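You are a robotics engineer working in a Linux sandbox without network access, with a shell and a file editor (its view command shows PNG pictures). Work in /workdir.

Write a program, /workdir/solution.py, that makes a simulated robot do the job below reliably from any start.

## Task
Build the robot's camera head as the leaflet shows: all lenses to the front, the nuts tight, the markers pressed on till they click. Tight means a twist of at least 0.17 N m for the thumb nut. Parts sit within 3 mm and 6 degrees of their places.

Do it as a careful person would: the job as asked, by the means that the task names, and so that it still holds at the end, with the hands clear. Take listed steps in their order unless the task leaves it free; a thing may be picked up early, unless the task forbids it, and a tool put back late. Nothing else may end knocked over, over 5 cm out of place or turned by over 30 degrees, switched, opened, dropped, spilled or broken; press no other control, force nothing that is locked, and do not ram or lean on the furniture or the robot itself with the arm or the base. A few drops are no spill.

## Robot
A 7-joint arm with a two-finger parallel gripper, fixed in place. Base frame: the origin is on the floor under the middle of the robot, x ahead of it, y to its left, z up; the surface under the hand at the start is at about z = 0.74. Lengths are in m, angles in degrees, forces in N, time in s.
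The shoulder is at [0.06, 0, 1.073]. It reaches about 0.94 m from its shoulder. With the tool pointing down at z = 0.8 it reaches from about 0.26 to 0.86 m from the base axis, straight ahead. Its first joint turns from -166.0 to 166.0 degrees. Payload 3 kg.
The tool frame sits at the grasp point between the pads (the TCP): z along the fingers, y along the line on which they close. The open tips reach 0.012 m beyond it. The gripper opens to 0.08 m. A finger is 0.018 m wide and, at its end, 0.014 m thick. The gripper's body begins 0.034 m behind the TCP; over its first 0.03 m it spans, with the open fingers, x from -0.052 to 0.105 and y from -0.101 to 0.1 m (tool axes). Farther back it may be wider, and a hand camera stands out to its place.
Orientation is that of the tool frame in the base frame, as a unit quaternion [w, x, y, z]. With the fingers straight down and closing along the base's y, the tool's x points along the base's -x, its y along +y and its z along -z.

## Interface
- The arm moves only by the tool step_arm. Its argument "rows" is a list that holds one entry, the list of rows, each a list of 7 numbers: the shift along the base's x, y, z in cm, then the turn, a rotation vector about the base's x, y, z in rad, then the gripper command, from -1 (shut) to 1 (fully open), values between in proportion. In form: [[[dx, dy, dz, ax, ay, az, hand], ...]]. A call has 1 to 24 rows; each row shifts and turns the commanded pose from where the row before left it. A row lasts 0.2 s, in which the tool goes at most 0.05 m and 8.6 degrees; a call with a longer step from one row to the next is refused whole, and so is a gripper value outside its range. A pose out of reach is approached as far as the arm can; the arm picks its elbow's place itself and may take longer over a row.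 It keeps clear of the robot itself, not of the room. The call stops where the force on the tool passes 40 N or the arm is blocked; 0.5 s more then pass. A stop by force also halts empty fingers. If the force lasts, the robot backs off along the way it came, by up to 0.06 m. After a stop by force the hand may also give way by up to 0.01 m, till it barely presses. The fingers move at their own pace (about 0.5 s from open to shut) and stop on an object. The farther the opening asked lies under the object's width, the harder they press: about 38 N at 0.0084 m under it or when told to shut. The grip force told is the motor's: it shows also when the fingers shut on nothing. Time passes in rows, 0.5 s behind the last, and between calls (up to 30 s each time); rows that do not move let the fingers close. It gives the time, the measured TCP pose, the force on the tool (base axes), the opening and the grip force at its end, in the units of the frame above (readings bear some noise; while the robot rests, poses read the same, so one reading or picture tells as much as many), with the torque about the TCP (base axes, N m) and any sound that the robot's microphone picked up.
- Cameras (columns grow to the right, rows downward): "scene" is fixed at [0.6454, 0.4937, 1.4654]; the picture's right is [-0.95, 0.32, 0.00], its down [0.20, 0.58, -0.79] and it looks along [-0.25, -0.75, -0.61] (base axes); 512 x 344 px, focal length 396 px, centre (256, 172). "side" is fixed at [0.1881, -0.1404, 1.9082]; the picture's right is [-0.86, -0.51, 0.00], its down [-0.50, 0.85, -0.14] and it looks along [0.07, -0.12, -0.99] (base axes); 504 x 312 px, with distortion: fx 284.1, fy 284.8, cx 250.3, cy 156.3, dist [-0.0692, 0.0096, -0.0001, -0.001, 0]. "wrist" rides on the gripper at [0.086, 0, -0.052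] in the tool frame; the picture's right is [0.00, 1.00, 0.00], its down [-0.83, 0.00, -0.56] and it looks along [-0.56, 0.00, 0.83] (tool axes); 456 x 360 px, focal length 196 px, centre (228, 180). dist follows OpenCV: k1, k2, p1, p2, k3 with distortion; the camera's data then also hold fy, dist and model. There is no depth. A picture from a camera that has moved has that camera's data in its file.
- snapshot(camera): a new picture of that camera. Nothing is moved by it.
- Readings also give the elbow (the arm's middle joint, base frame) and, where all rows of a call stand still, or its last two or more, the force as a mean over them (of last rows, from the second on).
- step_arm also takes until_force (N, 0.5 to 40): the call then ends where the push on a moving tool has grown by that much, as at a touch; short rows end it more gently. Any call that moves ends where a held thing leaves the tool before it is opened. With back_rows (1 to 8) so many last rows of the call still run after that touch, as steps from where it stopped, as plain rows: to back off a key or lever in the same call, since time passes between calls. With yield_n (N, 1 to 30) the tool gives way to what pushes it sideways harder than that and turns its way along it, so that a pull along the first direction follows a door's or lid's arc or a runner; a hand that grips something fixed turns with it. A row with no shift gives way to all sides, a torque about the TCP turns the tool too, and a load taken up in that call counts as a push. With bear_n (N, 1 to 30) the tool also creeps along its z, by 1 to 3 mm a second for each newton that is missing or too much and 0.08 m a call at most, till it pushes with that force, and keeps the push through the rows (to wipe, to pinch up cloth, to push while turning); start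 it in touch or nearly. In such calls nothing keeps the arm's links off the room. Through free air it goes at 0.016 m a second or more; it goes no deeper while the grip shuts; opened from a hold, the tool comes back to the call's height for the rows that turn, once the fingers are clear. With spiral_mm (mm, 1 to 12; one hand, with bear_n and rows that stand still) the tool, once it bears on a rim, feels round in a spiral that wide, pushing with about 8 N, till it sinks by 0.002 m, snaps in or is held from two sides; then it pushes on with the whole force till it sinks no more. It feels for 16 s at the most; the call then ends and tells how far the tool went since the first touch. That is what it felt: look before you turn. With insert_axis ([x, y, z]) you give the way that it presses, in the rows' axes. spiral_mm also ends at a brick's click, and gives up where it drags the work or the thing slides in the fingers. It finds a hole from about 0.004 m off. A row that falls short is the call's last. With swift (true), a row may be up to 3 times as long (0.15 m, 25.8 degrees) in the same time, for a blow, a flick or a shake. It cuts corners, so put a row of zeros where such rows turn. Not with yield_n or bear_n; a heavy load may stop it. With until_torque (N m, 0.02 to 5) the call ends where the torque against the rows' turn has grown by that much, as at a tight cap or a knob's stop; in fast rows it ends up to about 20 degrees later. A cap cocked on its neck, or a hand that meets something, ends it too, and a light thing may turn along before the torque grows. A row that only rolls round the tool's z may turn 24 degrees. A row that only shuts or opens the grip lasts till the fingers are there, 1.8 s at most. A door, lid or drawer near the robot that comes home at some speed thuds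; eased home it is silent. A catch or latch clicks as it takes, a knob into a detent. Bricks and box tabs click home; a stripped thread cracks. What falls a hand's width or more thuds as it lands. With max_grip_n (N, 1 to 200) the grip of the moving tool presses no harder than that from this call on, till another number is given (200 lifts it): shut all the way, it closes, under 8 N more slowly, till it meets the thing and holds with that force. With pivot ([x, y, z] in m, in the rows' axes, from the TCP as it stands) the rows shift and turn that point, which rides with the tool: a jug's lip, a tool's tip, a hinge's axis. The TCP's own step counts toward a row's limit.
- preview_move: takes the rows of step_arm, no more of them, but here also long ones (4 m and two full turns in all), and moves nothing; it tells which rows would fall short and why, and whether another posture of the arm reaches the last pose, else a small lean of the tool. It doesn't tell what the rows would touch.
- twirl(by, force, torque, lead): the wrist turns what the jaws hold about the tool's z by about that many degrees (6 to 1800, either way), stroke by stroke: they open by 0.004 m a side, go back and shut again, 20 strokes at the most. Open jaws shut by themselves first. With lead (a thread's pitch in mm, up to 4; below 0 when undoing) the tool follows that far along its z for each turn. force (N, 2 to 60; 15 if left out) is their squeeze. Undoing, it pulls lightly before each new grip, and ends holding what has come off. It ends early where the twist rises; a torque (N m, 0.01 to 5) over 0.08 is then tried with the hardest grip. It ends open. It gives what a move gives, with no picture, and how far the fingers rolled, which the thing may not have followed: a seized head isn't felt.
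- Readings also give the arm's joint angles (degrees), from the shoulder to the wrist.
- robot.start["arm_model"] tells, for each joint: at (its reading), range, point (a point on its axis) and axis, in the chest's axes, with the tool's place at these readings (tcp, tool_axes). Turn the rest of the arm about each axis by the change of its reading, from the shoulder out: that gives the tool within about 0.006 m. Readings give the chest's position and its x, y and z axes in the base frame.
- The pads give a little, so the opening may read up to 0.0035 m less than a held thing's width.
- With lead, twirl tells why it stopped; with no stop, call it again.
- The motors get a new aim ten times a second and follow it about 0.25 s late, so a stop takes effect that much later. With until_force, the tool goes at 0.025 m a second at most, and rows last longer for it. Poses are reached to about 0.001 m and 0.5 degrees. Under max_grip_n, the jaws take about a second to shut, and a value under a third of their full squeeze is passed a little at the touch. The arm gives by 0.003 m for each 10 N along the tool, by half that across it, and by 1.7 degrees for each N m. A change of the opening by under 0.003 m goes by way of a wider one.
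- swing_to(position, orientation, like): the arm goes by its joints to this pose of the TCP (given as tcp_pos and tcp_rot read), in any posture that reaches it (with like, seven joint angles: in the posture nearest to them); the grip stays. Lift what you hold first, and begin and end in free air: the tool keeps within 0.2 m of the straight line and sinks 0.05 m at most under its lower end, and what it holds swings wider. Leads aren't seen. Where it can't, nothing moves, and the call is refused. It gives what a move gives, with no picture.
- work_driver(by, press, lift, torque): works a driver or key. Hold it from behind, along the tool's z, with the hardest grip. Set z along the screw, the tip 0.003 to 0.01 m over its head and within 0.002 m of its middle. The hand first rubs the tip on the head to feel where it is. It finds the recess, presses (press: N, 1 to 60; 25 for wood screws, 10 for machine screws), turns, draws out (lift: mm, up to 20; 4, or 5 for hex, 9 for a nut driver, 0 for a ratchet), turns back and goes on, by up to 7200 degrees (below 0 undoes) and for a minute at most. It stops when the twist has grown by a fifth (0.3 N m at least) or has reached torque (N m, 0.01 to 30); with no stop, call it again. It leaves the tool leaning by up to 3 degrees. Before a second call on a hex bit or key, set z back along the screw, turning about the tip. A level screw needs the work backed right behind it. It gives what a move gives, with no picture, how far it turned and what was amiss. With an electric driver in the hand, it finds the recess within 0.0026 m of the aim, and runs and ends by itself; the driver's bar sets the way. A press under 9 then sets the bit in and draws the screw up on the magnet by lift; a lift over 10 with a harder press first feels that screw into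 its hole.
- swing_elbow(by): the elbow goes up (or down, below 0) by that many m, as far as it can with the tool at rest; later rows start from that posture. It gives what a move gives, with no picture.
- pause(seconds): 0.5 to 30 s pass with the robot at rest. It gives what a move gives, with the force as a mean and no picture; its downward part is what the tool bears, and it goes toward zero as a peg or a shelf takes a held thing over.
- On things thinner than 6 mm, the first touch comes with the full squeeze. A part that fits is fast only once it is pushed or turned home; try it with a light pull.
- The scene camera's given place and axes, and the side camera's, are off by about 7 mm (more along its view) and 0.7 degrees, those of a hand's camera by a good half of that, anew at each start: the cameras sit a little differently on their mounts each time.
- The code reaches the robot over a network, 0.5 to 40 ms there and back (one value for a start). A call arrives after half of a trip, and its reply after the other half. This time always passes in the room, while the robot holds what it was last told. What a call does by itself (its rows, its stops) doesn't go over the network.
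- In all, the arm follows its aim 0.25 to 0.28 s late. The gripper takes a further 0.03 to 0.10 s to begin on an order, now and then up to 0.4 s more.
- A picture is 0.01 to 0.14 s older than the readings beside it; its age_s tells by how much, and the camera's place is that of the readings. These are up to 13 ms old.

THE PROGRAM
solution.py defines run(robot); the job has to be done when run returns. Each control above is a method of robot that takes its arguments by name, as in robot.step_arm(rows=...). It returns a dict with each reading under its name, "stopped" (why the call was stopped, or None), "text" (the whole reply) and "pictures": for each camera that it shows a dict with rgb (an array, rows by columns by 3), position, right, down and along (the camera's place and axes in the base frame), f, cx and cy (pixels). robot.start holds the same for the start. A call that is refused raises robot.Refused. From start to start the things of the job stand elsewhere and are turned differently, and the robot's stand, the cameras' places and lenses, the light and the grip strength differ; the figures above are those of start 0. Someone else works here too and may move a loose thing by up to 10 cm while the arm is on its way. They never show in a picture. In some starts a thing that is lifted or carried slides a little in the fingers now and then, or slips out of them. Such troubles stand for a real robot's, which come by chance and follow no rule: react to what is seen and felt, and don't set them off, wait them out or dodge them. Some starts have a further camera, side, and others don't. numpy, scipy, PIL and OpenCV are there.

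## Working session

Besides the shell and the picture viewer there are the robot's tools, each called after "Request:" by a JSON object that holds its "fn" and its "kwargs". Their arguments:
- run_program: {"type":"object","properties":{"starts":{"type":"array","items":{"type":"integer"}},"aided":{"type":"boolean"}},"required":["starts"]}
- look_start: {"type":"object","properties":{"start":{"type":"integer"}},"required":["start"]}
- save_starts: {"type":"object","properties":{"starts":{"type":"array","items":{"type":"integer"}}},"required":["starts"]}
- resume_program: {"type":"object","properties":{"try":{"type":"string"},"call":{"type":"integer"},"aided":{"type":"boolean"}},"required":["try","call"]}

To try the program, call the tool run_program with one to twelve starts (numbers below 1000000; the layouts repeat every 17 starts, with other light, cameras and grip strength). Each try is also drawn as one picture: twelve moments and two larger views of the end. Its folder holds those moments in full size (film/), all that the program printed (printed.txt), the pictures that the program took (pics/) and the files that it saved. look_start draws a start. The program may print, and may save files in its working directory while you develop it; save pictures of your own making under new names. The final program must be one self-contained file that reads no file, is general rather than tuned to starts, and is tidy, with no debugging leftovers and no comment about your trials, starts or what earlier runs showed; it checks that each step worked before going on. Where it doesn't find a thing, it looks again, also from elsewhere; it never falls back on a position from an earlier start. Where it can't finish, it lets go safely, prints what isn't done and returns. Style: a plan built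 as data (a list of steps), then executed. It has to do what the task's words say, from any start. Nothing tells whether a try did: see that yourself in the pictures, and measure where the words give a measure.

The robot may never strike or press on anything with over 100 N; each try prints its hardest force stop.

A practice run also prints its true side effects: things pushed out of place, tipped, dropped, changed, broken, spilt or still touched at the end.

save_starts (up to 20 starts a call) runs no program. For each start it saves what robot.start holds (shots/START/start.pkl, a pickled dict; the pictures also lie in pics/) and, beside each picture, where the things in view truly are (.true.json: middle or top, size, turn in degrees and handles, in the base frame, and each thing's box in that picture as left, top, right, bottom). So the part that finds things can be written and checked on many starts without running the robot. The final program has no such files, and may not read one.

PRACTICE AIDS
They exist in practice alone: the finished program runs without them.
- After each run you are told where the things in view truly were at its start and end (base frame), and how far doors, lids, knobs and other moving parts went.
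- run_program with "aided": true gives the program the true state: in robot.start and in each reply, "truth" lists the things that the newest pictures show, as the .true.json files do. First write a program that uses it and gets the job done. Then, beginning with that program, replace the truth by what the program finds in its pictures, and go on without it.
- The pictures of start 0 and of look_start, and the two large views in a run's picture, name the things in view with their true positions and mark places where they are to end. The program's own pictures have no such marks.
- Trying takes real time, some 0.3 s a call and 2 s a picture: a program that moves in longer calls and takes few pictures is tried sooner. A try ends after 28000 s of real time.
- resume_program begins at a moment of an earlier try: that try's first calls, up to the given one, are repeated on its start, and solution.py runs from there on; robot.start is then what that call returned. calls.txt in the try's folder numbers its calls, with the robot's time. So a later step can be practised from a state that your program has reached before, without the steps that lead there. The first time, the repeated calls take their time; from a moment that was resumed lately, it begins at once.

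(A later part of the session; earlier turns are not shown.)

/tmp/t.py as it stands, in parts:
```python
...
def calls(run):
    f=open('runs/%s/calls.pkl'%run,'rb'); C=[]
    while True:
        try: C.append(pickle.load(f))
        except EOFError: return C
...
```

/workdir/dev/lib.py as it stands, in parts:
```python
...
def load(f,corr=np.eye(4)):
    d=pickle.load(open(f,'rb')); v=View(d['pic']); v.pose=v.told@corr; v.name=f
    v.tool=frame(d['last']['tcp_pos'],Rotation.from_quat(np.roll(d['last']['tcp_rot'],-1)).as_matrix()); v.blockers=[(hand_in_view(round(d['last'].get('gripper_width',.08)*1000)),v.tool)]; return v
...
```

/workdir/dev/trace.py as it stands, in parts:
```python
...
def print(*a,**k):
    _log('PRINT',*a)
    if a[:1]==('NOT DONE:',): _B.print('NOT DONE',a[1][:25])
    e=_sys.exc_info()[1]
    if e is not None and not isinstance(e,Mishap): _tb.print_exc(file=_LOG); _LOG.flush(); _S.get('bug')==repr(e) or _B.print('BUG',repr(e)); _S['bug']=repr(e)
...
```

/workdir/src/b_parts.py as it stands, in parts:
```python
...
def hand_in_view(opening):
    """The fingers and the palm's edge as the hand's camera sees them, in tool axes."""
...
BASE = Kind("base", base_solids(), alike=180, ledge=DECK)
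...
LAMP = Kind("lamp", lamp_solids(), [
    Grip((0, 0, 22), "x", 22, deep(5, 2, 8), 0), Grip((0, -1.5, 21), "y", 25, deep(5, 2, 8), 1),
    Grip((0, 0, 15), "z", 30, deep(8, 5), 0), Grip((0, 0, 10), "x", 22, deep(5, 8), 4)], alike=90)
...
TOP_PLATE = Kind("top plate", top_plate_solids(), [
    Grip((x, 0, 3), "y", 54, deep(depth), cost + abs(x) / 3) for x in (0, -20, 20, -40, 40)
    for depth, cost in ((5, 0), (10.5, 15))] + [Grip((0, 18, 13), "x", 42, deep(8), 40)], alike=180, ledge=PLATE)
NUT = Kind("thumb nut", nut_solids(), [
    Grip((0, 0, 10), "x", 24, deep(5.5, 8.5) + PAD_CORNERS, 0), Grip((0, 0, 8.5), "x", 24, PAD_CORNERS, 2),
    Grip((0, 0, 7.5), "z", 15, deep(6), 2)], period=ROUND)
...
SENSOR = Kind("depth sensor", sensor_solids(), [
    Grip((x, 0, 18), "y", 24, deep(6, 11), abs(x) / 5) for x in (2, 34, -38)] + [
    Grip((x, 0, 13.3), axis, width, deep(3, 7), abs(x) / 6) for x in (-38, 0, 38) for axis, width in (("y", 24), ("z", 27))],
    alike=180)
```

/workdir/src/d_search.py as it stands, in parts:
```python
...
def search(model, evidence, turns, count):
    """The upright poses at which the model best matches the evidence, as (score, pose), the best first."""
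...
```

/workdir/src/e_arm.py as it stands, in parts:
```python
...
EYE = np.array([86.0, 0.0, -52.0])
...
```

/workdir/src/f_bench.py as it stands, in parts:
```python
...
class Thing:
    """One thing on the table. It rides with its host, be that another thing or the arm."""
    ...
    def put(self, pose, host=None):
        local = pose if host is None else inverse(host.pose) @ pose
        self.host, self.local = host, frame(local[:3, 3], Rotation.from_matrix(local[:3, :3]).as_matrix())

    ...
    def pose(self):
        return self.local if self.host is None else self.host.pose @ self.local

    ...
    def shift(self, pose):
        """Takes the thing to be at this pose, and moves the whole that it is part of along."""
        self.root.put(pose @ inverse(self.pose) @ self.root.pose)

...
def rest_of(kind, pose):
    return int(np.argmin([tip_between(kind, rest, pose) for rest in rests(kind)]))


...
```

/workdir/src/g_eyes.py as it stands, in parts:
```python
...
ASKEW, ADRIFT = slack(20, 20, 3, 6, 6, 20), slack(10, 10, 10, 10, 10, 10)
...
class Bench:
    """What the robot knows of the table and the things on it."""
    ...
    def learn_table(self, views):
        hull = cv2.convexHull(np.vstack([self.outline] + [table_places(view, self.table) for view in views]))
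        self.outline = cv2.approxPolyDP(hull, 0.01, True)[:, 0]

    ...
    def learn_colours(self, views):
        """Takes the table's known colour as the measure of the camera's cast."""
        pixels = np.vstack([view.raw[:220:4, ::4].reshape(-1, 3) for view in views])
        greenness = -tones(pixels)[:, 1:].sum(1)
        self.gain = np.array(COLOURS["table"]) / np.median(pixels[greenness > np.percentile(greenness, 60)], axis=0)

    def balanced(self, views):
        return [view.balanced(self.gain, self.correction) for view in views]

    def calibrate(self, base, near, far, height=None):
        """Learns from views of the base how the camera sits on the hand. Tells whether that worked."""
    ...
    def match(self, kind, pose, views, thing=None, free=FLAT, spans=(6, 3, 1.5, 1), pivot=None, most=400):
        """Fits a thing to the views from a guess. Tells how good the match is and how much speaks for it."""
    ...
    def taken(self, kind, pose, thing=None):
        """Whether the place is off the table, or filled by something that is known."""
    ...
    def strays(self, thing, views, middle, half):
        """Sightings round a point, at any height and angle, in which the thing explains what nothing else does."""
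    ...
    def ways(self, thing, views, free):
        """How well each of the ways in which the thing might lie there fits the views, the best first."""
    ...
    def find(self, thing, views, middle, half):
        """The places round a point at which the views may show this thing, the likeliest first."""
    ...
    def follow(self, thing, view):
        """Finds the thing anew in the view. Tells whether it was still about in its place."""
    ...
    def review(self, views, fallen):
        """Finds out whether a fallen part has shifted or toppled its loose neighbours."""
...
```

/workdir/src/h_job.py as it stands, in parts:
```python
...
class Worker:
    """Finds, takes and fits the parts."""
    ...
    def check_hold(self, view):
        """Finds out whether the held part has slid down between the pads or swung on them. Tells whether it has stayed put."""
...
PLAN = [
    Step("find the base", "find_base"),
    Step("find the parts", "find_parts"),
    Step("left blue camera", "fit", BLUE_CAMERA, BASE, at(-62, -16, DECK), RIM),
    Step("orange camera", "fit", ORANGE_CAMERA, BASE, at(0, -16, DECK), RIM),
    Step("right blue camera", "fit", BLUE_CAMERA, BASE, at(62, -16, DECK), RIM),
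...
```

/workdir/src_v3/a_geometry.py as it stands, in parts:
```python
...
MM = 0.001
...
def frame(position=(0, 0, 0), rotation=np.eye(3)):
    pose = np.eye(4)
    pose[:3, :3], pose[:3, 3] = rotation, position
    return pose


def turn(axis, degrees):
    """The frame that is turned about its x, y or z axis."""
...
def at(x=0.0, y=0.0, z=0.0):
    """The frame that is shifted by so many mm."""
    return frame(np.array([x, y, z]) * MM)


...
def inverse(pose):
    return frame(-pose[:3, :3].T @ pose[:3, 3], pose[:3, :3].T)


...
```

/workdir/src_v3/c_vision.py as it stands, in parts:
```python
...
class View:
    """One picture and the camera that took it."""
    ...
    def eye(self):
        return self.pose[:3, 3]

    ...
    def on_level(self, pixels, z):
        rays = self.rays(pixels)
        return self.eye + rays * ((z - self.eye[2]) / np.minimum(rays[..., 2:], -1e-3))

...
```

View /workdir/v/a.png

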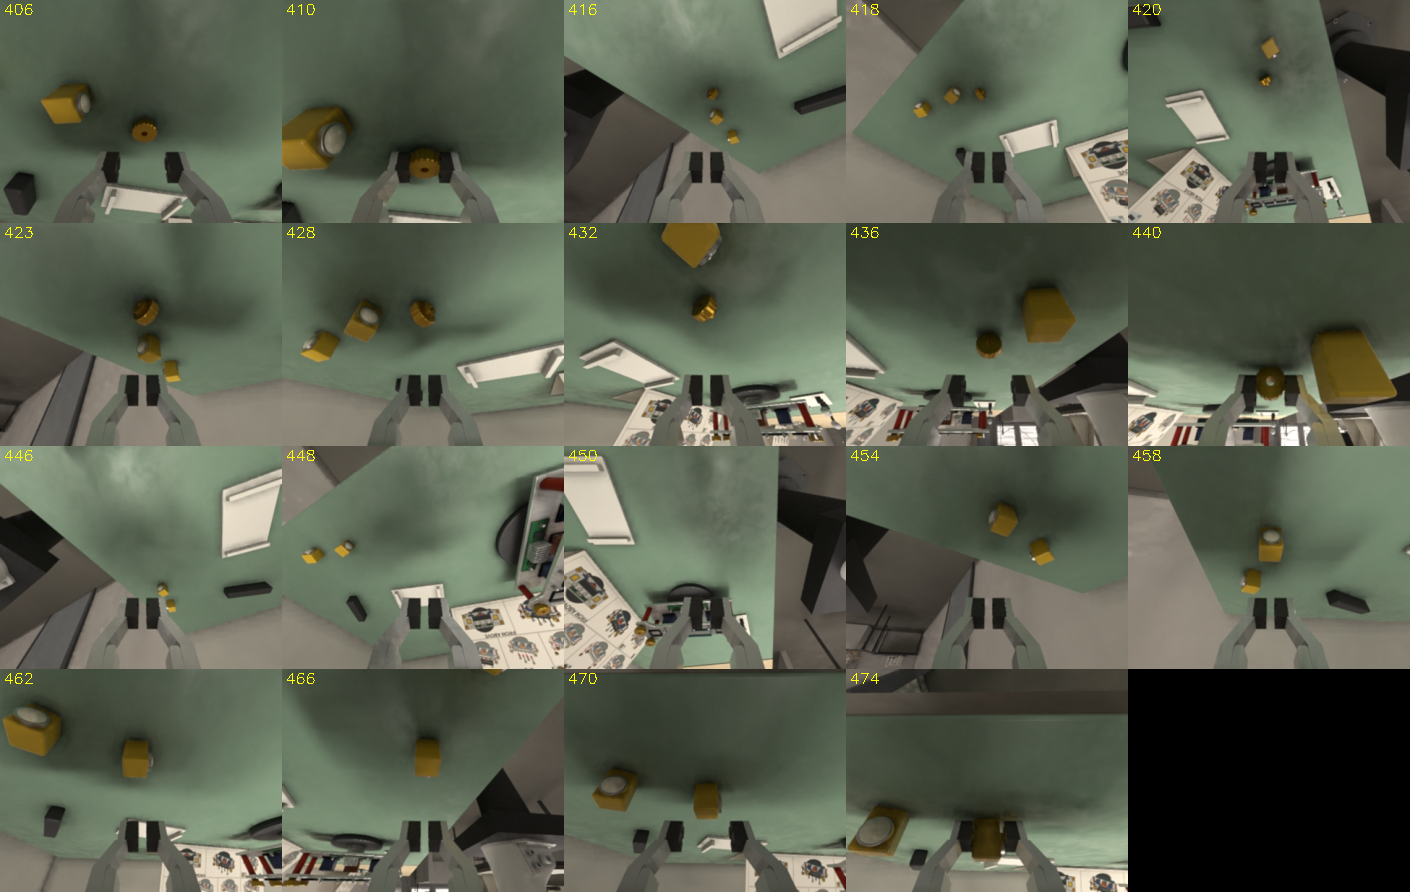

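```bash
cd /workdir && cat runs/029_start103/pics/446_wrist.json | head -c 900; echo; cat src/c_vision.py src/d_search.py; cat dev/rl.py
```

```text
{"position": [0.4923, -0.1097, 0.9844], "right": [0.8015, -0.598, 0.0014], "down": [-0.495, -0.6621, 0.5626], "along": [-0.3355, -0.4517, -0.8267], "f": 195.8, "cx": 228.0, "cy": 180.0, "age_s": 0.032}

# ---------------------------------------------------------------- pictures

LIGHT_WEIGHT = 0.5


def tones(rgb):
    """Colours as log lightness and two log ratios, in which a colour cast is a mere shift."""
    log = np.log(np.asarray(rgb, np.float32) + np.float32(12))
    r, g, b = log[..., 0], log[..., 1], log[..., 2]
    return np.stack([LIGHT_WEIGHT * (r + g + b) / 3, r - g, b - g], axis=-1)


TONES = tones(list(COLOURS.values()))


# Paints that are told apart only by their shading form one family: (paints, dimmest, brightest, glare).
FAMILIES = {
    "table": (["table"], 0.55, 1.35, 35), "light": (["metal", "white", "ball"], 0.53, 1.2, 40),
    "dark": (["dark", "foot"], 0.2, 1.2, 0), "teal": (["teal"], 0.4, 1.2, 45), "blue": (["blue"], 0.3, 1.2, 60),
    "orange": (["orange"], 0.55, 1.2, 50), "red": (["red", "bore"], 0.45, 1.8, 25),
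    "gold": (["yellow", "brass"], 0.35, 1.8, 50), "green": (["green"], 0.5, 1.2, 12),
}
FAMILY = np.array([max((k for k, family in enumerate(FAMILIES.values()) if name in family[0]), default=-1)
                   for name in COLOURS])
GRADES = 48


def family_chart():
    """For each colour of a coarse cube, how likely it is to belong to each family."""
    values = 255 * ((np.arange(GRADES) + 0.5) / GRADES) ** 2
    cube = tones(np.stack(np.meshgrid(values, values, values, indexing="ij"), -1).reshape(-1, 3))
    distances = []
    for paints, dimmest, brightest, glare in FAMILIES.values():
        samples = [np.minimum(shade * np.array(COLOURS[paint]) + shine, 255) for paint in paints
                   for shade in np.geomspace(dimmest, brightest, 16) for shine in np.linspace(0, glare, 4)]
        distances.append(cKDTree(tones(samples)).query(cube)[0])
    likelihood = (1 + (np.array(distances).T / 0.09) ** 2) ** -3.0
    return (255 * likelihood / likelihood.sum(1, keepdims=True)).astype(np.uint8).reshape(GRADES, GRADES, GRADES, -1)


FAMILY_CHART = family_chart()


class View:
    """One picture and the camera that took it."""

    def __init__(self, picture, blockers=()):
        self.raw = np.asarray(picture["rgb"], np.float32)
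        axes = np.array([picture["right"], picture["down"], picture["along"]]).T
        self.told = frame(picture["position"], Rotation.from_matrix(axes).as_matrix())
        self.focal = np.array([picture["f"], picture.get("fy", picture["f"])], float)
        self.centre = np.array([picture["cx"], picture["cy"]]) - 0.5
        self.size = np.array(self.raw.shape[1::-1])
        if picture.get("dist") is not None:
            matrix = np.array([[self.focal[0], 0, self.centre[0]], [0, self.focal[1], self.centre[1]], [0, 0, 1]])
            self.raw = cv2.undistort(self.raw, matrix, np.array(picture["dist"], float))
        self.pose, self.rgb, self.blockers = self.told, self.raw, list(blockers)

    def balanced(self, gain, correction):
        """Takes out the camera's colour cast and the error of its mount."""
        self.pose = self.told @ correction
        self.rgb = np.minimum(self.raw * gain.astype(np.float32), np.float32(255 * gain.min()))
        return self

    def families(self):
        grade = (GRADES * np.sqrt(np.minimum(cv2.GaussianBlur(self.rgb, (3, 3), 0.5), 254) / 255)).astype(int)
        return FAMILY_CHART[grade[..., 0], grade[..., 1], grade[..., 2]]

    def unblocked(self):
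        """The pixels that the hand, or what it holds, does not cover."""
        mask = np.ones(self.raw.shape[:2], np.uint8)
        for model, pose in self.blockers:
            for solid in model.solids:
                cv2.fillConvexPoly(mask, cv2.convexHull(self.project(apply(pose, solid.points)).astype(np.int32)), 0)
        return cv2.erode(mask, np.ones((9, 9), np.uint8))

    @property
    def eye(self):
        return self.pose[:3, 3]

    def project(self, points):
        local = (points - self.eye) @ self.pose[:3, :3]
        return local[..., :2] / np.maximum(local[..., 2:], 1e-3) * self.focal + self.centre

    def rays(self, pixels):
        flat = (np.asarray(pixels, float) - self.centre) / self.focal
        return unit(np.concatenate([flat, np.ones_like(flat[..., :1])], -1) @ self.pose[:3, :3].T)

    def on_level(self, pixels, z):
        rays = self.rays(pixels)
        return self.eye + rays * ((z - self.eye[2]) / np.minimum(rays[..., 2:], -1e-3))

    def shows(self, pixels, margin=2):
        return ((pixels >= margin) & (pixels <= self.size - 1 - margin)).all(-1)

    def sample(self, image, pixels):
        grid = np.ascontiguousarray(pixels, np.float32)
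        return cv2.remap(image, grid, None, cv2.INTER_LINEAR, borderMode=cv2.BORDER_REPLICATE)

    def cast(self, things, pixels):
        """For each pixel the distance to the nearest of the (model, pose) things, its paint and index."""
        rays = self.rays(pixels)
        reach, paint = np.full(len(rays), np.inf), np.full(len(rays), PAINT["table"])
        owner = np.full(len(rays), -1)
        for index, (model, pose) in enumerate(things):
            run, solid = model.cast((self.eye - pose[:3, 3]) @ pose[:3, :3], rays @ pose[:3, :3])
            nearer = run < reach
            reach[nearer], paint[nearer], owner[nearer] = run[nearer], model.paints[solid[nearer]], index
        return reach, paint, owner


# ---------------------------------------------------------------- fitting models to edges

Outline = namedtuple("Outline", "points normals weights inside outside")


def visible_outline(view, model, pose, others=(), most=400):
    """The model's edge points at which the picture should change from one paint to another."""
    points, along, outward, lengths, solids = model.outline((view.eye - pose[:3, 3]) @ pose[:3, :3])
    world = apply(pose, points)
    pixels = view.project(world)
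    tangent = view.project(apply(pose, points + 1e-4 * along)) - pixels
    normals = unit(tangent[:, ::-1] * [1, -1])
    normals *= np.sign((normals * (view.project(apply(pose, points + 1e-4 * outward)) - pixels)).sum(1))[:, None]
    weights = np.linalg.norm(tangent, axis=1) * lengths / 1e-4
    keep = np.flatnonzero(view.shows(pixels, 3))
    keep = keep[::max(1, len(keep) // most)]
    things = [(model, pose), *others, *view.blockers]
    sides = pixels[keep] + np.array([-0.25, 0.35, 1.6])[:, None, None] * normals[keep]
    reach, paint, owner = (a.reshape(3, -1) for a in view.cast(things, sides.reshape(-1, 2)))
    distance = np.linalg.norm(world[keep] - view.eye, axis=1)
    inside = model.paints[solids[keep]]
    good = (owner[0] == 0) & (paint[0] == inside) & (paint[1] != inside) & (paint[2] != inside)
    good &= (reach[1] > distance - 1.0 * MM) & ((owner[2] <= 0) | (reach[2] > distance - 3 * MM))
    keep = keep[good]
    return Outline(points[keep], normals[keep], weights[keep], inside[good], paint[1][good])


def find_edges(view, outline, pose, span):
    """Searches across the outline for the expected change of colour: its pixels and its clearness."""
    pixels = view.project(apply(pose, outline.points))
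    steps = np.arange(-round(2 * span) - 5, round(2 * span) + 6) / 2
    line = pixels[:, None] + steps[:, None] * outline.normals[:, None]
    beside = outline.normals[:, None, ::-1] * [0.7, -0.7]
    rgb = sum(view.sample(view.rgb, line + k * beside) for k in (-1, 0, 1)) / 3
    tone = tones(rgb)
    expected = TONES[outline.outside] - TONES[outline.inside]
    size = np.maximum(np.linalg.norm(expected, axis=1), 0.2)[:, None]
    change = tone[:, 8:-2] - tone[:, 2:-8]
    match = (change * unit(expected)[:, None]).sum(2)
    match = np.maximum(match, 0) ** 2 / (np.linalg.norm(change, axis=2) + 1e-6) / size
    best = (np.minimum(match, 1 + 0.2 * match) * np.exp(-0.5 * (steps[5:-5] / (span + 0.5)) ** 2)).argmax(1)
    rows = np.arange(len(best))[:, None]
    window = rgb[rows, best[:, None] + np.arange(11)]
    direction = unit(window[:, 8] - window[:, 2])
    slope = np.maximum(((window[:, 2:] - window[:, :-2]) * direction[:, None]).sum(2), 0) ** 2 + 1e-6
    slope *= np.array([0.1, 0.5, 0.9, 1, 1, 1, 0.9, 0.5, 0.1])
    offset = steps[5 + best] + (slope * (np.arange(9) - 4) / 2).sum(1) / slope.sum(1)
    return pixels + offset[:, None] * outline.normals, np.clip(match[rows[:, 0], best] / 0.4, 0, 1)


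def slack(x=0.0, y=0.0, z=0.0, roll=0.0, pitch=0.0, yaw=0.0):
    """How far a pose may be off: mm along and degrees about three axes. Zero holds it."""
    return np.r_[np.array([x, y, z]) * MM, np.radians([roll, pitch, yaw])]


FLAT = slack(x=20, y=20, yaw=20)
Fit = namedtuple("Fit", "pose support length correction")


def fit(model, pose, views, free=FLAT, spans=(6, 3, 1.5, 1), others=(), pivot=None, mount=None, most=400):
    """Moves the model till its outline lies on the edges in the views.

    It is free in the axes of the pivot. With mount (a slack) the camera's place on the hand is found along with it."""
    pivot = frame(apply(pose, model.middle)) if pivot is None else pivot
    in_pivot = inverse(pivot) @ pose
    scale = np.r_[free, np.zeros(6) if mount is None else mount]
    loose = np.flatnonzero(scale)
    cameras = [view.pose for view in views]

    def place(values):
        full = np.zeros(12)
        full[loose] = values * scale[loose]
        if mount is not None:
            for view, camera in zip(views, cameras):
                view.pose = camera @ twist(full[6:])
        return pivot @ twist(full[:6]) @ in_pivot

    def misses(values):
        now = place(values)
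        return np.concatenate([((view.project(apply(now, outline.points)) - found) * outline.normals).sum(1)
                               for view, outline, (found, _) in zip(views, outlines, edges)])

    values = np.zeros(len(loose))
    for span in spans:
        pose = place(values)
        outlines = [visible_outline(view, model, pose, others, most) for view in views]
        seen = [i for i, outline in enumerate(outlines) if len(outline.points)]
        if sum(len(outline.points) for outline in outlines) < 8:
            return Fit(pose, 0.0, 0.0, None)
        edges = [find_edges(views[i], outline, pose, span) if i in seen else (np.zeros((0, 2)), np.zeros(0))
                 for i, outline in enumerate(outlines)]
        lengths = np.concatenate([outline.weights for outline in outlines])
        clear = np.concatenate([clearness for _, clearness in edges])
        miss = misses(values)
        if len(loose):
            slope = np.array([(misses(values + 1e-3 * e) - miss) / 1e-3 for e in np.eye(len(loose))]).T
            change = np.zeros(len(loose))
            for width in (1.0, 0.6, 0.4, 0.3):
                weight = lengths * clear / (1 + ((miss + slope @ change) / (width * max(span, 1.3))) ** 2) ** 2
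                normal = slope.T @ (weight[:, None] * slope) + np.eye(len(loose))
                change = -np.linalg.solve(normal, slope.T @ (weight * miss) + values)
            values = values + change
    agree = lengths * clear * np.exp(-0.5 * (misses(values) / 0.9) ** 2)
    pose = place(values)
    return Fit(pose, agree.sum() / lengths.sum(), lengths.sum(), inverse(views[0].told) @ views[0].pose)


# ---------------------------------------------------------------- searching the table

LEVELS = tuple((8 * np.arange(7) - 1) * MM)


class Evidence:
    """The colour families that the views agree on, in a grid of cells at some heights over a floor."""

    def __init__(self, views, middle, half, floor, cell, heights):
        self.floor, self.cell, self.heights = floor, cell, tuple(heights)
        steps = np.arange(-half, half, cell)
        grid = np.stack(np.meshgrid(middle[0] + steps, middle[1] + steps), -1)
        self.width, self.places, self.open = len(steps), grid.reshape(-1, 2), True
        self.shares = np.zeros((len(heights), len(FAMILIES), len(self.places)), np.float32)
        for level, height in enumerate(heights):
            points = np.dstack([grid, np.full(grid.shape[:2], floor + height)])
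            total, weights = 0, 1e-3
            for view in views:
                pixels, sight = view.project(points), view.eye - points
                steepness = sight[..., 2] ** 2 / (sight ** 2).sum(-1)
                weight = (view.shows(pixels) * view.sample(view.unblocked, pixels) * steepness ** 2).astype(np.float32)
                total, weights = total + weight[..., None] * view.sample(view.families, pixels), weights + weight
            self.shares[level] = (total / weights[..., None] / 255).reshape(-1, len(FAMILIES)).T


@functools.cache
def template(model, cell, heights):
    """Points in and round a model that look the same from all sides: (family, weight, levels, places) groups."""
    random = np.random.default_rng(0)
    low, high = model.corners.min(0), model.corners.max(0)
    levels = random.choice([k for k, z in enumerate(heights) if z <= high[2] + cell / 2], 2500)
    points = np.c_[random.uniform(low[:2] - 2.5 * cell, high[:2] + 2.5 * cell, (len(levels), 2)), np.array(heights)[levels]]
    votes = np.zeros((len(points), len(FAMILIES) + 1))
    for lean, yaw in [(0, 0)] * 2 + [(25, yaw) for yaw in range(0, 360, 45)]:
        eye = model.middle + 0.6 * (turn("z", yaw) @ turn("y", lean))[:3, 2]
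        reach, solid = model.cast(eye, unit(points + random.normal(0, cell / 4, points.shape) - eye))
        votes[np.arange(len(points)), np.where(np.isfinite(reach), FAMILY[model.paints[solid]], 0)] += 0.1
    groups = []
    for family in range(len(FAMILIES)):
        chosen = np.flatnonzero(votes[:, family] > 0.75)
        if len(chosen) >= 5:
            groups.append((family, np.sqrt(len(chosen)), levels[chosen[:60]], points[chosen[:60], :2]))
    return groups


def leaflet_template():
    """The leaflet is told by its lower edge: table before and beside it, paper behind it."""
    def group(family, xs, ys):
        places = np.array(list(itertools.product(xs, ys))) * MM
        return list(FAMILIES).index(family), np.sqrt(len(places)), np.zeros(len(places), int), places

    along = range(-200, 201, 20)
    return [group("table", along, (-10,)), group("light", along, (10, 22)),
            group("table", (-226,), range(-12, 13, 3)), group("table", (226,), range(-12, 13, 3))]


def search(model, evidence, turns, count):
    """The upright poses at which the model best matches the evidence, as (score, pose), the best first."""
    ring, *body = leaflet_template() if model is LEAFLET.model else template(model, evidence.cell, evidence.heights)
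    family, _, levels, places = max(body, key=lambda group: group[1])
    anchor = np.linalg.norm(places - places.mean(0), axis=1).argmin()
    cells = np.flatnonzero((evidence.shares[levels[anchor], family] > 0.2) & evidence.open)
    if model.radius > 20 * evidence.cell:
        cells = cells[(cells + cells // evidence.width) % 2 == 0]
    scores = np.zeros((len(turns), len(cells)))

    def agreement(group, yaw):
        shifts = np.round((group[3] - places[anchor]) @ turn("z", yaw)[:2, :2].T / evidence.cell).astype(int)
        offsets = (group[2] * len(FAMILIES) + group[0]) * len(evidence.places) + shifts @ [1, evidence.width]
        return evidence.shares.take(offsets[:, None] + cells, mode="clip").mean(0)

    for row, yaw in enumerate(turns):
        inside = sum(group[1] * np.log(0.1 + 0.9 * agreement(group, yaw)) for group in body) / sum(g[1] for g in body)
        around = agreement(ring, yaw)
        scores[row] = np.exp(inside) * (around if model.radius > 0.09 else around + 0.7 * agreement((1, *ring[1:]), yaw))
    found = []
    while len(found) < count and scores.size and scores.max() > 0.1:
        row, column = np.unravel_index(scores.argmax(), scores.shape)
        spot = evidence.places[cells[column]]
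        pose = frame([*spot, evidence.floor]) @ turn("z", turns[row]) @ frame([*-places[anchor], 0])
        found.append((scores[row, column], pose))
        scores[:, np.linalg.norm(evidence.places[cells] - spot, axis=1) < min(model.radius, 40 * MM)] = 0
    return found


def nearest_views(views, model, pose, count):
    """The views that show most of the model."""
    points = apply(pose, model.edges[::max(1, len(model.edges) // 40), :3])

    def worth(view):
        pixels = view.project(points)
        seen = view.shows(pixels) * view.sample(view.unblocked, pixels[None])[0]
        return seen.mean() ** 2 / np.linalg.norm(view.eye - points.mean(0)) ** 2

    ranked = sorted(((worth(view), k) for k, view in enumerate(views)), reverse=True)
    return [views[k] for value, k in ranked[:count] if value > 0.15 * ranked[0][0]]


# Shade and glare make one family pass for another.
MISTAKEN = np.eye(len(FAMILIES))
for seen, meant, share in (("dark", "light", 0.4), ("light", "dark", 0.4), ("table", "green", 0.6), ("dark", "red", 0.5)):
    MISTAKEN[list(FAMILIES).index(seen), list(FAMILIES).index(meant)] = share


def likeness(model, pose, views, others=()):
    """How well the pixels that the model would cover show its colours."""
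    agree, count = 0.0, 1e-9
    for view in views:
        corners = view.project(apply(pose, model.corners))
        low, high = np.maximum(corners.min(0), 0).astype(int), np.minimum(corners.max(0) + 1, view.size).astype(int)
        if (high <= low).any():
            continue
        stride = max(1, int(np.sqrt(np.prod(high - low) / 2500)))
        pixels = np.stack(np.meshgrid(*(np.arange(a, b, stride) for a, b in zip(low, high))), -1).reshape(-1, 2)
        pixels = pixels[view.unblocked[pixels[:, 1], pixels[:, 0]] > 0]
        _, paint, owner = view.cast([(model, pose), *others], pixels)
        own = (owner == 0) & (FAMILY[paint] >= 0)
        pixels, paint = pixels[own], paint[own]
        shares = view.families[pixels[:, 1], pixels[:, 0]] / 255
        shares = shares @ MISTAKEN
        own = shares[np.arange(len(paint)), FAMILY[paint]]
        agree, count = agree + stride ** 2 * own.sum(), count + stride ** 2 * len(own)
    return agree / count


# ---------------------------------------------------------------- searching for a part that may lean at any angle

DICE = np.random.default_rng(0)


@functools.cache
def aspects(model):
    """Many directions of sight, and for each some points of the model that show, their families and its apparent size."""
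    directions, rows = unit(DICE.normal(size=(200, 3))), []
    for direction in directions:
        across = np.linalg.svd([direction])[2][1:]
        rays = unit(DICE.uniform(-model.radius, model.radius, (1500, 2)) @ across - direction)
        reach, solid = model.cast(model.middle + direction, rays)
        hits = np.flatnonzero(np.isfinite(reach))
        some = np.resize(hits, 64)
        rows.append((direction + reach[some, None] * rays[some], FAMILY[model.paints[solid[some]]], len(hits)))
    return directions, *map(np.array, zip(*rows))


class Surprise:
    """For every other pixel of a view, how much better each family explains it than the known things do."""

    def __init__(self, view, things, on_table):
        pixels = np.stack(np.meshgrid(*(np.arange(0, size, 2) for size in view.size)), -1).reshape(-1, 2)
        self.view = view
        self.reach, paint, owner = view.cast(things, pixels)
        shares = view.families[::2, ::2].reshape(len(pixels), -1) / 255 @ MISTAKEN
        printed = np.array([model is LEAFLET.model for model, _ in things] + [False])[owner]
        unknown = (FAMILY[paint] < 0) | printed | (owner < 0) & ~on_table(view, pixels)
        known = np.where(unknown, shares.max(1), shares[np.arange(len(pixels)), FAMILY[paint]])
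        self.gains = np.log((0.1 + np.c_[shares, known]) / (0.1 + known[:, None])) * view.unblocked[::2, ::2].reshape(-1, 1)

    def explained(self, model, places, turns):
        """How much of it the model explains with its middle at each of the places, turned so."""
        view, (directions, points, families, sizes) = self.view, aspects(model)
        sights = view.eye - places
        aspect = ((sights[:, None] @ turns)[:, 0] @ directions.T).argmax(1)
        points = places[:, None] + points[aspect] @ turns.transpose(0, 2, 1)
        pixels = view.project(points)
        cells = (view.shows(pixels)[..., None] * pixels / 2).round().astype(int) @ [1, (view.size[0] + 1) // 2]
        shown = (cells > 0) & (np.linalg.norm(points - view.eye, axis=-1) < self.reach[cells] + 3 * MM)
        return (shown * self.gains[cells, families[aspect]]).mean(1) * sizes[aspect]


def rummage(model, surprises, middle, half, floor):
    """Lets many random poses round a point creep to where they explain the views best. Returns the best of them."""
    hull = model.corners[ConvexHull(model.corners).vertices] - model.middle

    def rated(places, turns):
        places[:, 2] = np.maximum(places[:, 2], floor - (turns[:, 2] @ hull.T).min(1))
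        return sum(surprise.explained(model, places, turns) for surprise in surprises), places, turns

    def random_turns(count, radians):
        return Rotation.from_rotvec(DICE.normal(0, radians, (count, 3))).as_matrix()

    places = DICE.uniform([*middle[:2] - half, floor - 0.02], [*middle[:2] + half, floor + 0.12], (12000, 3))
    scores, places, turns = rated(places, random_turns(len(places), 3))
    for count, step in zip(np.geomspace(400, 16, 36).astype(int), np.geomspace(1, 0.04, 36)):
        best = np.argsort(-scores)[:count]
        brood = np.repeat(best, 6)
        spread = DICE.normal(0, 0.3 * step * model.radius, (len(brood), 3))
        offspring = rated(places[brood] + spread, random_turns(len(brood), 0.7 * step) @ turns[brood])
        family = np.c_[best, len(scores) + np.arange(len(brood)).reshape(-1, 6)]
        scores, places, turns = map(np.concatenate, zip((scores, places, turns), offspring))
        heirs = family[np.arange(count), scores[family].argmax(1)]
        scores, places, turns = scores[heirs], places[heirs], turns[heirs]
    return [frame(places[k] - turns[k] @ model.middle, turns[k]) for k in np.argsort(-scores)]
"""offline access to traced runs"""
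exec(open('dev/lib.py').read())
import types,os
KINDS={k:v for k,v in globals().items() if isinstance(v,Kind)}
def state(run,n,what='look'): return pickle.load(open('runs/%s/%s_%0*d.pkl'%(run,what,3 if what=='look' else 2,n),'rb'))
def bench_of(s):
    b=Bench(types.SimpleNamespace(pose=s['tool'],width=s['width'])); b.table,b.gain,b.correction,b.outline=s['table'],s['gain'],s['correction'],s['outline'].reshape(-1,2)
    b.things=[Thing(KINDS[k],p) for k,p,_,_ in s['things']]
    for t,(k,p,h,flags) in zip(b.things,s['things']):
        if isinstance(flags,dict): t.__dict__.update(flags)
        if h is not None: t.put(p,b.arm if h=='arm' else b.things[h])
    return b
def look(run,n,cal=None):
    s=state(run,n); cal=cal or s; T=s['told']
    d=dict(rgb=cv2.imdecode(s['png'],1),position=T[:3,3],right=T[:3,0],down=T[:3,1],along=T[:3,2],f=s['focal'][0],cx=s['centre'][0]+.5,cy=s['centre'][1]+.5)
    v=View(d,[(hand_in_view(round(s['width'])),s['tool'])]).balanced(cal['gain'],cal['correction']); v.number=n; v.tool=s['tool']; return v
def show(run,ns,kinds=None,s=2,cols=3,out='v/a.png',nxt=0):
    ims=[]
    for n in ns:
        v=look(run,n); b=bench_of(state(run,n+nxt)); im=cv2.resize(v.rgb.clip(0,255).astype('u1')[...,::-1],None,fx=s,fy=s,interpolation=cv2.INTER_CUBIC)
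        for t in b.things:
            if t.kind is LEAFLET or (kinds is not None and t.kind not in kinds): continue
            o=visible_outline(v,t.kind.model,t.pose,b.neighbours(t.kind,t.pose,[t]),most=600)
            for q in v.project(apply(t.pose,o.points)): cv2.circle(im,tuple(np.round((q+.5)*s*8-4).astype(int)),4,(0,255,255),-1,shift=3)
        cv2.putText(im,str(n),(5,22),0,.8,(0,0,255),2); ims.append(im)
    ims+=[ims[0]*0]*(-len(ims)%cols); cv2.imwrite(out,np.vstack([np.hstack(ims[i:i+cols]) for i in range(0,len(ims),cols)]))
```

```bash
cd /workdir && cat dev/lib.py | head -20; cat > dev/fl.py <<'E'
"""offline access to runs of the final build"""
exec(open('dev/rl.py').read())
import json,glob
MOUNT=frame(EYE*MM,np.array([[0,1,0],[-0.829,0,-0.559],[-0.559,0,0.829]]).T); MOUNT[:3,:3]=Rotation.from_matrix(MOUNT[:3,:3]).as_matrix()
def nums(run): return sorted(int(f.split('/')[-1].split('_')[0]) for f in glob.glob('runs/%s/pics/*_wrist.png'%run))
def fview(run,n,w=10,b=None):
    d=json.load(open('runs/%s/pics/%03d_wrist.json'%(run,n))); d['rgb']=cv2.imread('runs/%s/pics/%03d_wrist.png'%(run,n))[...,::-1]
    v=View(d); v.tool=v.told@inverse(MOUNT); v.blockers=[(hand_in_view(w),v.tool)]; v.number=n
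    return v.balanced(b.gain,b.correction) if b else v
def fbench(run,xy,yaw):
    N=nums(run)[1:]; V=[fview(run,n,80) for n in N[:30]]
    k=next(i for i,v in enumerate(V) if abs(v.tool[2,3]-1.05)>.01)
    b=Bench(types.SimpleNamespace(pose=np.eye(4),width=80)); far,near=V[:k],V[k:k+6]
    b.learn_table(far); b.learn_colours(far); base=Thing(BASE,frame([*xy,.74])@turn('z',yaw))
    print('cal',b.calibrate(base,near,far,.74),k); b.things=[base]; return b
def ps(p):
    r=Rotation.from_matrix(p[:3,:3]).as_euler('xyz',degrees=True); return '[%.1f %.1f %.1f|%.1f %.1f %.1f]'%(*(p[:3,3]*1e3),*r)
def sg(x): return 'q %.2f e %.0f r%d %s'%(x.quality,x.evidence,rest_of(x.kind,x.pose),ps(x.pose))
E
cat > dev/t40.py <<'E'
exec(open('dev/fl.py').read())
R='029_start103'; b=fbench(R,(.534,.01),168)
base=b.things[0]; base.put(frame([.541,.014,.74])@turn('z',170))
L=[Thing(LAMP,frame([.384,-.352,.74])@turn('z',-176)),Thing(LAMP,frame([.365,-.432,.74])@turn('z',-112))]
nut=Thing(NUT,frame([.42,-.29,.74]),True); b.things+=L+[nut]
V=[fview(R,n,10,b) for n in (423,428,432)]
for l in L: print('lamp',sg(b.match(LAMP,l.pose,V,l)))
nut.put(frame([.42,-.30,.74])); w=b.ways(nut,V,ASKEW); print(sg(w[0])); nut.put(w[0].pose)
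b.review(V,nut); print([(l.lost,ps(l.pose)) for l in L])
for n in (436,440): print(n,ps(fview(R,n).tool))
V=[fview(R,n,10,b) for n in (446,448,450)]
mid=V[0].on_level(np.array([228.,190]),.74); print(mid)
nut.lost=True
for s in sorted(b.strays(nut,V,np.array([.45,-.2,.74]),.16),key=lambda s:-s.quality)[:3]: print('stray',sg(s))
for s in b.find(nut,V,np.array([.45,-.2,.74]),.16)[:3]: print('find',sg(s))
V=[fview(R,n,10,b) for n in (454,458,462,466)]
nut.put(frame([.384,-.352,.76]))
for s in b.ways(nut,V,ASKEW)[:3]: print('ways',sg(s),b.taken(NUT,s.pose,nut))
E
python dev/t40.py
```

```text
import glob,pickle,sys,time,json
for _f in sorted(glob.glob('/workdir/src/*.py')): exec(compile(open(_f).read(),_f,'exec'))
def load(f,corr=np.eye(4)):
    d=pickle.load(open(f,'rb')); v=View(d['pic']); v.pose=v.told@corr; v.name=f
    v.tool=frame(d['last']['tcp_pos'],Rotation.from_quat(np.roll(d['last']['tcp_rot'],-1)).as_matrix()); v.blockers=[(hand_in_view(round(d['last'].get('gripper_width',.08)*1000)),v.tool)]; return v
def rectify(v,pose,z,xr,yr,s=4,grid=10):
    X,Y=np.meshgrid(np.arange(xr[0],xr[1],1/s),np.arange(yr[1],yr[0],-1/s))
    im=cv2.remap(v.rgb,v.project(apply(pose,np.stack([X,Y,X*0+z],-1)*MM)).astype('f4'),None,cv2.INTER_CUBIC).clip(0,255).astype('u1')[...,::-1].copy()
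    if grid:
      for a in range(int(np.ceil(xr[0]/grid))*grid,xr[1],grid):
        for b in range(int(np.ceil(yr[0]/grid))*grid,yr[1],grid): cv2.circle(im,(int((a-xr[0])*s),int((yr[1]-b)*s)),1+(a==0 or b==0),(0,0,255),-1)
    return im
def draw(v,items,s=3,pad=15,others=(),size=None):
    im=cv2.resize(v.rgb.clip(0,255).astype('u1')[...,::-1],None,fx=s,fy=s,interpolation=cv2.INTER_CUBIC); allp=[]
    for m,p in items:
        o=visible_outline(v,m,p,others,most=2000); px=v.project(apply(p,o.points)); allp.append(px)
        for q in px: cv2.circle(im,tuple(np.round((q+.5)*s*8-4).astype(int)),6,(0,255,255),-1,shift=3)
    P=np.vstack(allp)
    if size:
        c=(P.min(0)+P.max(0))/2 if len(P) else v.size/2
cal True 10
lamp q 0.75 e 299 r0 [384.2 -353.4 740.0|0.0 0.0 -175.8]
lamp q 0.72 e 107 r0 [366.7 -433.5 740.0|0.0 0.0 -112.7]
q 0.76 e 162 r1 [419.5 -298.2 751.5|-89.2 71.6 -179.1]
[(False, '[384.2 -353.4 740.0|0.0 0.0 -175.8]'), (False, '[366.7 -433.5 740.0|0.0 0.0 -112.7]')]
436 [419.7 -311.4 795.2|-180.0 20.0 -89.7]
440 [418.8 -311.4 760.3|-180.0 20.1 -90.2]
[ 0.38138119 -0.25671557  0.74      ]
stray q 0.72 e 50 r0 [633.6 -40.5 838.0|-43.7 1.9 -60.8]
stray q 0.55 e 30 r2 [638.9 -35.9 854.4|-176.8 -13.4 -27.0]
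stray q 0.17 e -19 r0 [609.8 -72.1 853.7|19.6 -8.1 159.1]
ways q 0.43 e 1 r0 [383.0 -353.6 738.2|1.8 -4.3 179.9] True
ways q 0.41 e -1 r0 [384.9 -354.4 752.8|-8.8 -6.5 0.5] True
ways q 0.21 e -10 r1 [378.9 -355.0 752.5|89.4 0.1 110.6] True
```

```bash
cd /workdir && cat > dev/t41.py <<'E'
import re,glob,numpy as np
for f in sorted(glob.glob('runs/028*/log.txt')):
    L=open(f).read().split('\n')
    for i,l in enumerate(L):
        m=re.search(r'DEVDROP (.*) \[(\S+) (\S+) (\S+)\|.*row (\d+) of (\d+) (\d+)',l)
        if m:
            p=np.array([float(m[k]) for k in (2,3,4)])
            t=[x for x in L[i:i+40] if 'TRUTH' in x and m[1].split()[-1] in x]
            q=t and np.array(eval(re.search(r'\[.*?\]',t[0])[0]))*1e3
            print(f.split('/')[1][4:],m[1],'h %.0f'%(p[2]-740),'rise' if int(m[5])<int(m[6]) else 'carry', ('dist %.0f z %.0f '%(np.linalg.norm((q-p)[:2]),q[2]-740)+t[0].split('tilt')[1][:5]) if t else None)
E
python dev/t41.py | sort -k2,3 | column -t | head -70; for d in runs/02[3-7]*; do grep -H -A14 "shut on nothing" $d/log.txt 2>/dev/null| grep "TRUTH" | head -4 | cut -c6-140; done
```

```text
023_start12/log.txt- 489 2598.1   TRUTH depth sensor [0.375, 0.193, 0.752] yaw -14.0 tilt 90 off 4
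023_start12/log.txt- 518 2667.5   TRUTH depth sensor [0.576, 0.062, 0.826] yaw 97.0 tilt 88 off 3
023_start13/log.txt- 118  199.9   TRUTH blue camera [0.313, 0.689, 0.756] yaw -169.0 tilt 0 off 40
023_start13/log.txt- 405 1425.0   TRUTH thumb nut [0.432, 0.264, 0.747] yaw -24.0 tilt 0 off 156
023_start15/log.txt- 156  265.0   TRUTH spacer [0.425, 0.271, 0.761] yaw 3.0 tilt 0 off 165
023_start15/log.txt- 396  761.2   TRUTH orange camera [0.606, 0.156, 0.757] yaw -69.0 tilt 180 off 79
023_start15/log.txt- 832 3393.7   TRUTH depth sensor [0.264, -0.46, 0.752] yaw -109.0 tilt 90 off 44
023_start15/log.txt- 870 3485.0   TRUTH depth sensor [0.358, 0.426, 0.826] yaw 94.0 tilt 91 off 1
023_start16/log.txt- 108  162.2   TRUTH orange camera [0.689, 0.373, 0.757] yaw -70.0 tilt 0 off 56
023_start16/log.txt- 302  483.3   TRUTH top plate [0.684, 0.029, 0.758] yaw -91.0 tilt 13 off 33
023_start4/log.txt- 201  370.6   TRUTH spacer [0.327, 0.326, 0.752] yaw -73.0 tilt 102 off 236
023_start6/log.txt- 432 1564.0   TRUTH depth sensor [0.473, 0.245, 0.752] yaw -50.0 tilt 90 off 13
023_start6/log.txt- 477 1676.6   TRUTH depth sensor [0.768, 0.087, 0.752] yaw 5.0 tilt 90 off 131
024_start1/log.txt- 322  913.2   TRUTH head base [0.537, 0.017, 0.793] yaw 174.0 tilt 0 off 8
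026_start12/log.txt-  72  123.5   TRUTH orange camera [0.222, 0.614, 0.757] yaw -22.0 tilt 0 off 124
026_start15/log.txt- 131  232.1   TRUTH circuit board [0.555, 0.068, 0.778] yaw 96.0 tilt 31 off 160bash: column: command not found
```

```bash
cd /workdir && python dev/t41.py | sort -k2,3 | head -70; python - <<'E'
import pickle,numpy as np,glob
# swing speeds
rows=[]
for f in glob.glob('/workdir/runs/026_start1*/calls.pkl')[:3]:
    F=open(f,'rb'); C=[]
    try:
        while 1: C.append(pickle.load(F))
    except EOFError: pass
    for a,b in zip(C,C[1:]):
        if b[1]=='swing_to' and b[0]==a[0]+1:
            rows.append((np.linalg.norm(np.subtract(b[3]['tcp_pos'],a[3]['tcp_pos'])),np.abs(np.subtract(b[3]['joint angles'],a[3]['joint angles'])).max(),b[3]['clock']-a[3]['clock']))
r=np.array(rows); 
for x in r[np.argsort(r[:,0])][::8]: print(x.round(2))
E
```

```text
start1 blue camera h 120 carry dist 149 z 16  180 
start1 blue camera h 133 carry dist 328 z 15  90 o
start11 blue camera h 123 carry dist 38 z 65  165 
start15 blue camera h 65 rise dist 74 z 15  90 o
start16 blue camera h 121 carry dist 89 z 16  0 of
start2 blue camera h 125 carry dist 117 z 16  0 of
start2 blue camera h 144 carry dist 12 z 65  15 o
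start0 circuit board h 120 carry dist 20 z 11  0 of
start1 circuit board h 124 carry dist 27 z 11  0 of
start10 circuit board h 126 carry dist 24 z 11  0 of
start11 circuit board h 64 rise None
start15 circuit board h 123 carry dist 22 z 64  8 of
start16 circuit board h 121 rise None
start2 circuit board h 124 carry dist 38 z 11  0 of
start3 circuit board h 79 rise None
start5 circuit board h 122 carry dist 34 z 11  0 of
start7 circuit board h 127 carry dist 72 z 11  0 of
start8 circuit board h 78 rise None
start9 circuit board h 123 rise None
start1 orange camera h 125 carry dist 21 z 17  0 of
start0 spacer h 128 carry dist 13 z 7  90 o
start1 spacer h 125 carry dist 11 z 21  0 of
start11 spacer h 128 carry dist 44 z 21  0 of
start15 spacer h 134 carry dist 137 z 15  90 o
start15 spacer h 61 rise dist 253 z 15  90 o
start2 spacer h 129 carry dist 175 z 7  90 o
start2 spacer h 131 carry dist 103 z 7  90 o
start3 spacer h 106 rise dist 27 z 7  90 o
start7 spacer h 121 carry None
start8 spacer h 129 carry dist 57 z 21  0 of
start9 spacer h 76 rise dist 54 z 7  90 o
start1 top plate h 129 carry dist 21 z 22  20 o
start10 top plate h 127 carry dist 83 z 16  11 o
start11 top plate h 96 rise None
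start16 top plate h 129 carry None
start2 top plate h 100 rise None
start3 top plate h 128 carry dist 25 z 28  0 of
start5 top plate h 134 carry dist 79 z 74  39 o
start7 top plate h 151 carry None
start8 top plate h 131 carry dist 60 z 65  24 o
start9 top plate h 110 rise None
[1.00e-02 8.73e+01 2.80e+00]
[1.00e-02 9.72e+01 3.10e+00]
[2.000e-02 1.289e+02 3.800e+00]
[2.000e-02 1.409e+02 4.000e+00]
[3.000e-02 1.018e+02 3.200e+00]
[4.00e-02 8.85e+01 2.80e+00]
[5.000e-02 1.128e+02 3.400e+00]
[7.00e-02 9.88e+01 3.10e+00]
[ 0.1 60.8  2.3]
[ 0.14 41.    1.7 ]
[  0.17 106.1    3.2 ]
[ 0.2 38.1  1.9]
[ 0.21 73.    2.5 ]
[ 0.24 35.5   1.8 ]
[ 0.26 31.9   2.4 ]
[ 0.27 44.9   2.6 ]
[ 0.3 56.1  2.5]
[ 0.32 82.7   2.7 ]
[  0.35 100.8    3.2 ]
[ 0.39 42.    2.7 ]
[ 0.48 80.6   3.1 ]
```

```bash
cd /workdir && cat > dev/t42.py <<'E'
exec(open('dev/fl.py').read())
R='029_start100'; b=fbench(R,(.519,-.082),-104)
base=b.things[0]; print(ps(base.pose))
def add(k,p,h):
    t=Thing(k,h.pose@p); t.put(t.pose,h.root); b.things.append(t); return t
H={BASE:base}
for s in PLAN:
    if s.action=='fit' and s.kind not in (SENSOR,LAMP):
        t=add(s.kind,s.seat@(at(z=-6) if s.kind is NUT else at()),H[s.host]); H[s.kind]=t
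plate=H[TOP_PLATE]
print(nums(R)[-40:-25])
S=Thing(SENSOR,frame([.304,-.477,.74])@turn('z',-114)); b.things.append(S)
for n in (541,545):
    v=fview(R,n,36 if n==541 else 23,b); m=b.match(SENSOR,S.pose,[v],S); print(n,sg(m),ps(inverse(v.tool)@m.pose),ps(v.tool))
    S.put(m.pose)
local=inverse(v.tool)@S.pose
w=Worker.__new__(Worker); w.bench=b; w.arm=b.arm; w.held=S; w.pinch=np.array([2,0,18])*MM
for n in (551,553):
    v=fview(R,n,23,b); b.arm.pose=v.tool; S.put(v.tool@local,b.arm)
    om=Bench.match
    def mm(self,kind,pose,views,*a,**k):
        r=om(self,kind,pose,views,*a,**k); print('    ',kind.name,'q %.2f e %.0f'%(r.quality,r.evidence),ps(inverse(v.tool)@r.pose)); return r
    Bench.match=mm
    print(n,w.check_hold(v),ps(S.local)); Bench.match=om; local=S.local
    b.follow(plate,v); print(' plate',ps(plate.pose),'sensor in plate',ps(inverse(plate.pose)@S.pose))
V=[fview(R,n,29,b) for n in (565,568,572)]
plate.shift(b.match(TOP_PLATE,plate.pose,V,plate).pose); S.put(plate.pose@at(0,-11,6))
m=b.ways(S,V,ASKEW)[0]; print(sg(m),ps(inverse(plate.pose)@m.pose))
pickle.dump(inverse(plate.pose)@m.pose,open('/tmp/sens.pkl','wb'))
E
python dev/t42.py
```

```text
cal True 12
[518.9 -82.1 740.0|0.0 0.0 -103.8]
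[508, 515, 520, 524, 528, 532, 536, 541, 545, 551, 553, 561, 565, 568, 572]
541 q 0.00 e -166 r0 [306.5 -469.4 740.0|0.0 0.0 -113.5] [47.5 23.7 82.6|-179.8 -17.9 -0.5] [356.8 -414.6 804.0|180.0 -17.9 -114.0]
545 q 0.01 e -183 r0 [307.5 -467.2 740.0|0.0 0.0 -111.8] [55.5 23.0 48.7|-179.4 -17.8 -2.0] [355.8 -414.4 769.4|180.0 -17.8 -113.7]
     depth sensor q 0.03 e -165 [55.5 23.0 48.7|-179.4 -17.8 -2.0]
     depth sensor q 0.05 e -140 [54.8 23.0 49.5|-179.3 -19.2 -2.0]
     depth sensor q 0.07 e -106 [56.0 23.0 52.8|-179.6 -12.1 -1.9]
     depth sensor q 0.05 e -140 [54.6 23.0 49.6|-179.3 -19.0 -2.0]
     depth sensor q 0.08 e -87 [57.3 23.0 55.7|-179.8 -6.2 -1.9]
     depth sensor q 0.03 e -186 [50.7 23.0 46.5|-178.6 -35.6 -2.3]
     depth sensor q 0.04 e -133 [62.2 23.0 50.2|179.9 3.8 -1.9]
     depth sensor q 0.08 e -102 [56.7 23.0 53.2|-179.6 -11.5 -1.9]
     depth sensor q 0.04 e -160 [49.1 23.0 54.5|-178.9 -29.1 -2.2]
     depth sensor q 0.07 e -95 [57.7 23.0 55.6|-179.8 -5.7 -1.9]
     depth sensor q 0.04 e -160 [47.2 23.0 53.7|-178.3 -41.6 -2.5]
     depth sensor q 0.06 e -100 [56.8 23.0 56.4|-179.9 -3.5 -1.9]
     depth sensor q 0.07 e -105 [55.4 23.0 58.9|-179.6 -12.2 -1.9]
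     depth sensor q 0.05 e -135 [50.6 23.0 60.1|-179.2 -23.5 -2.1]
     depth sensor q 0.07 e -103 [55.0 23.0 58.5|-179.6 -11.3 -1.9]
     depth sensor q 0.05 e -149 [46.3 23.0 55.2|-178.4 -39.6 -2.4]
     depth sensor q 0.05 e -112 [59.4 23.0 60.4|179.9 4.2 -1.9]Traceback (most recent call last):
  File "/workdir/dev/t42.py", line 24, in <module>
    print(n,w.check_hold(v),ps(S.local)); Bench.match=om; local=S.local
            ~~~~~~~~~~~~^^^
  File "/workdir/src/h_job.py", line 263, in check_hold
    raise Mishap(f"the {thing.kind.name} has slid far in the fingers")
Mishap: the depth sensor has slid far in the fingers
```

```bash
cd /workdir && sed -i "s/^S=Thing(SENSOR.*/S=Thing(SENSOR,frame([.3558,-.4144,.74])@turn('z',-113.7)); b.things.append(S); v=fview(R,541,36,b); S.put(b.ways(S,[v],FLAT)[0].pose)/" dev/t42.py && python dev/t42.py
```

```text
cal True 12
[518.9 -82.1 740.0|0.0 0.0 -103.8]
[508, 515, 520, 524, 528, 532, 536, 541, 545, 551, 553, 561, 565, 568, 572]
541 q 0.82 e 150 r0 [354.9 -416.4 740.0|0.0 0.0 66.1] [-17.4 1.0 61.7|179.9 17.9 179.9] [356.8 -414.6 804.0|180.0 -17.9 -114.0]
545 q 0.83 e 152 r0 [354.9 -416.5 740.0|0.0 0.0 66.2] [-6.8 -0.0 28.7|-180.0 17.8 -179.8] [355.8 -414.4 769.4|180.0 -17.8 -113.7]
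     depth sensor q 0.90 e 145 [-6.8 -0.0 28.7|-180.0 17.8 -179.8]
     depth sensor q 0.89 e 147 [-6.7 -0.0 28.5|-180.0 17.7 -179.8]
551 True [-6.8 -0.0 28.7|-180.0 17.8 -179.8]
 plate [518.6 -81.7 828.0|0.0 0.0 -103.6] sensor in plate [1.4 -7.4 40.5|-25.9 0.2 -179.9]
     depth sensor q 0.89 e 145 [-6.8 -0.0 28.7|-180.0 17.8 -179.8]
     depth sensor q 0.89 e 147 [-6.7 -0.0 28.5|-180.0 17.6 -179.8]
553 True [-6.8 -0.0 28.7|-180.0 17.8 -179.8]
 plate [518.6 -81.5 828.0|0.0 0.0 -103.5] sensor in plate [3.0 -9.2 44.5|-26.2 2.9 178.3]
q 0.71 e 293 r0 [507.1 -82.8 836.8|1.4 -2.9 -104.4] [3.9 -10.7 8.8|1.4 -2.9 -0.7]
```

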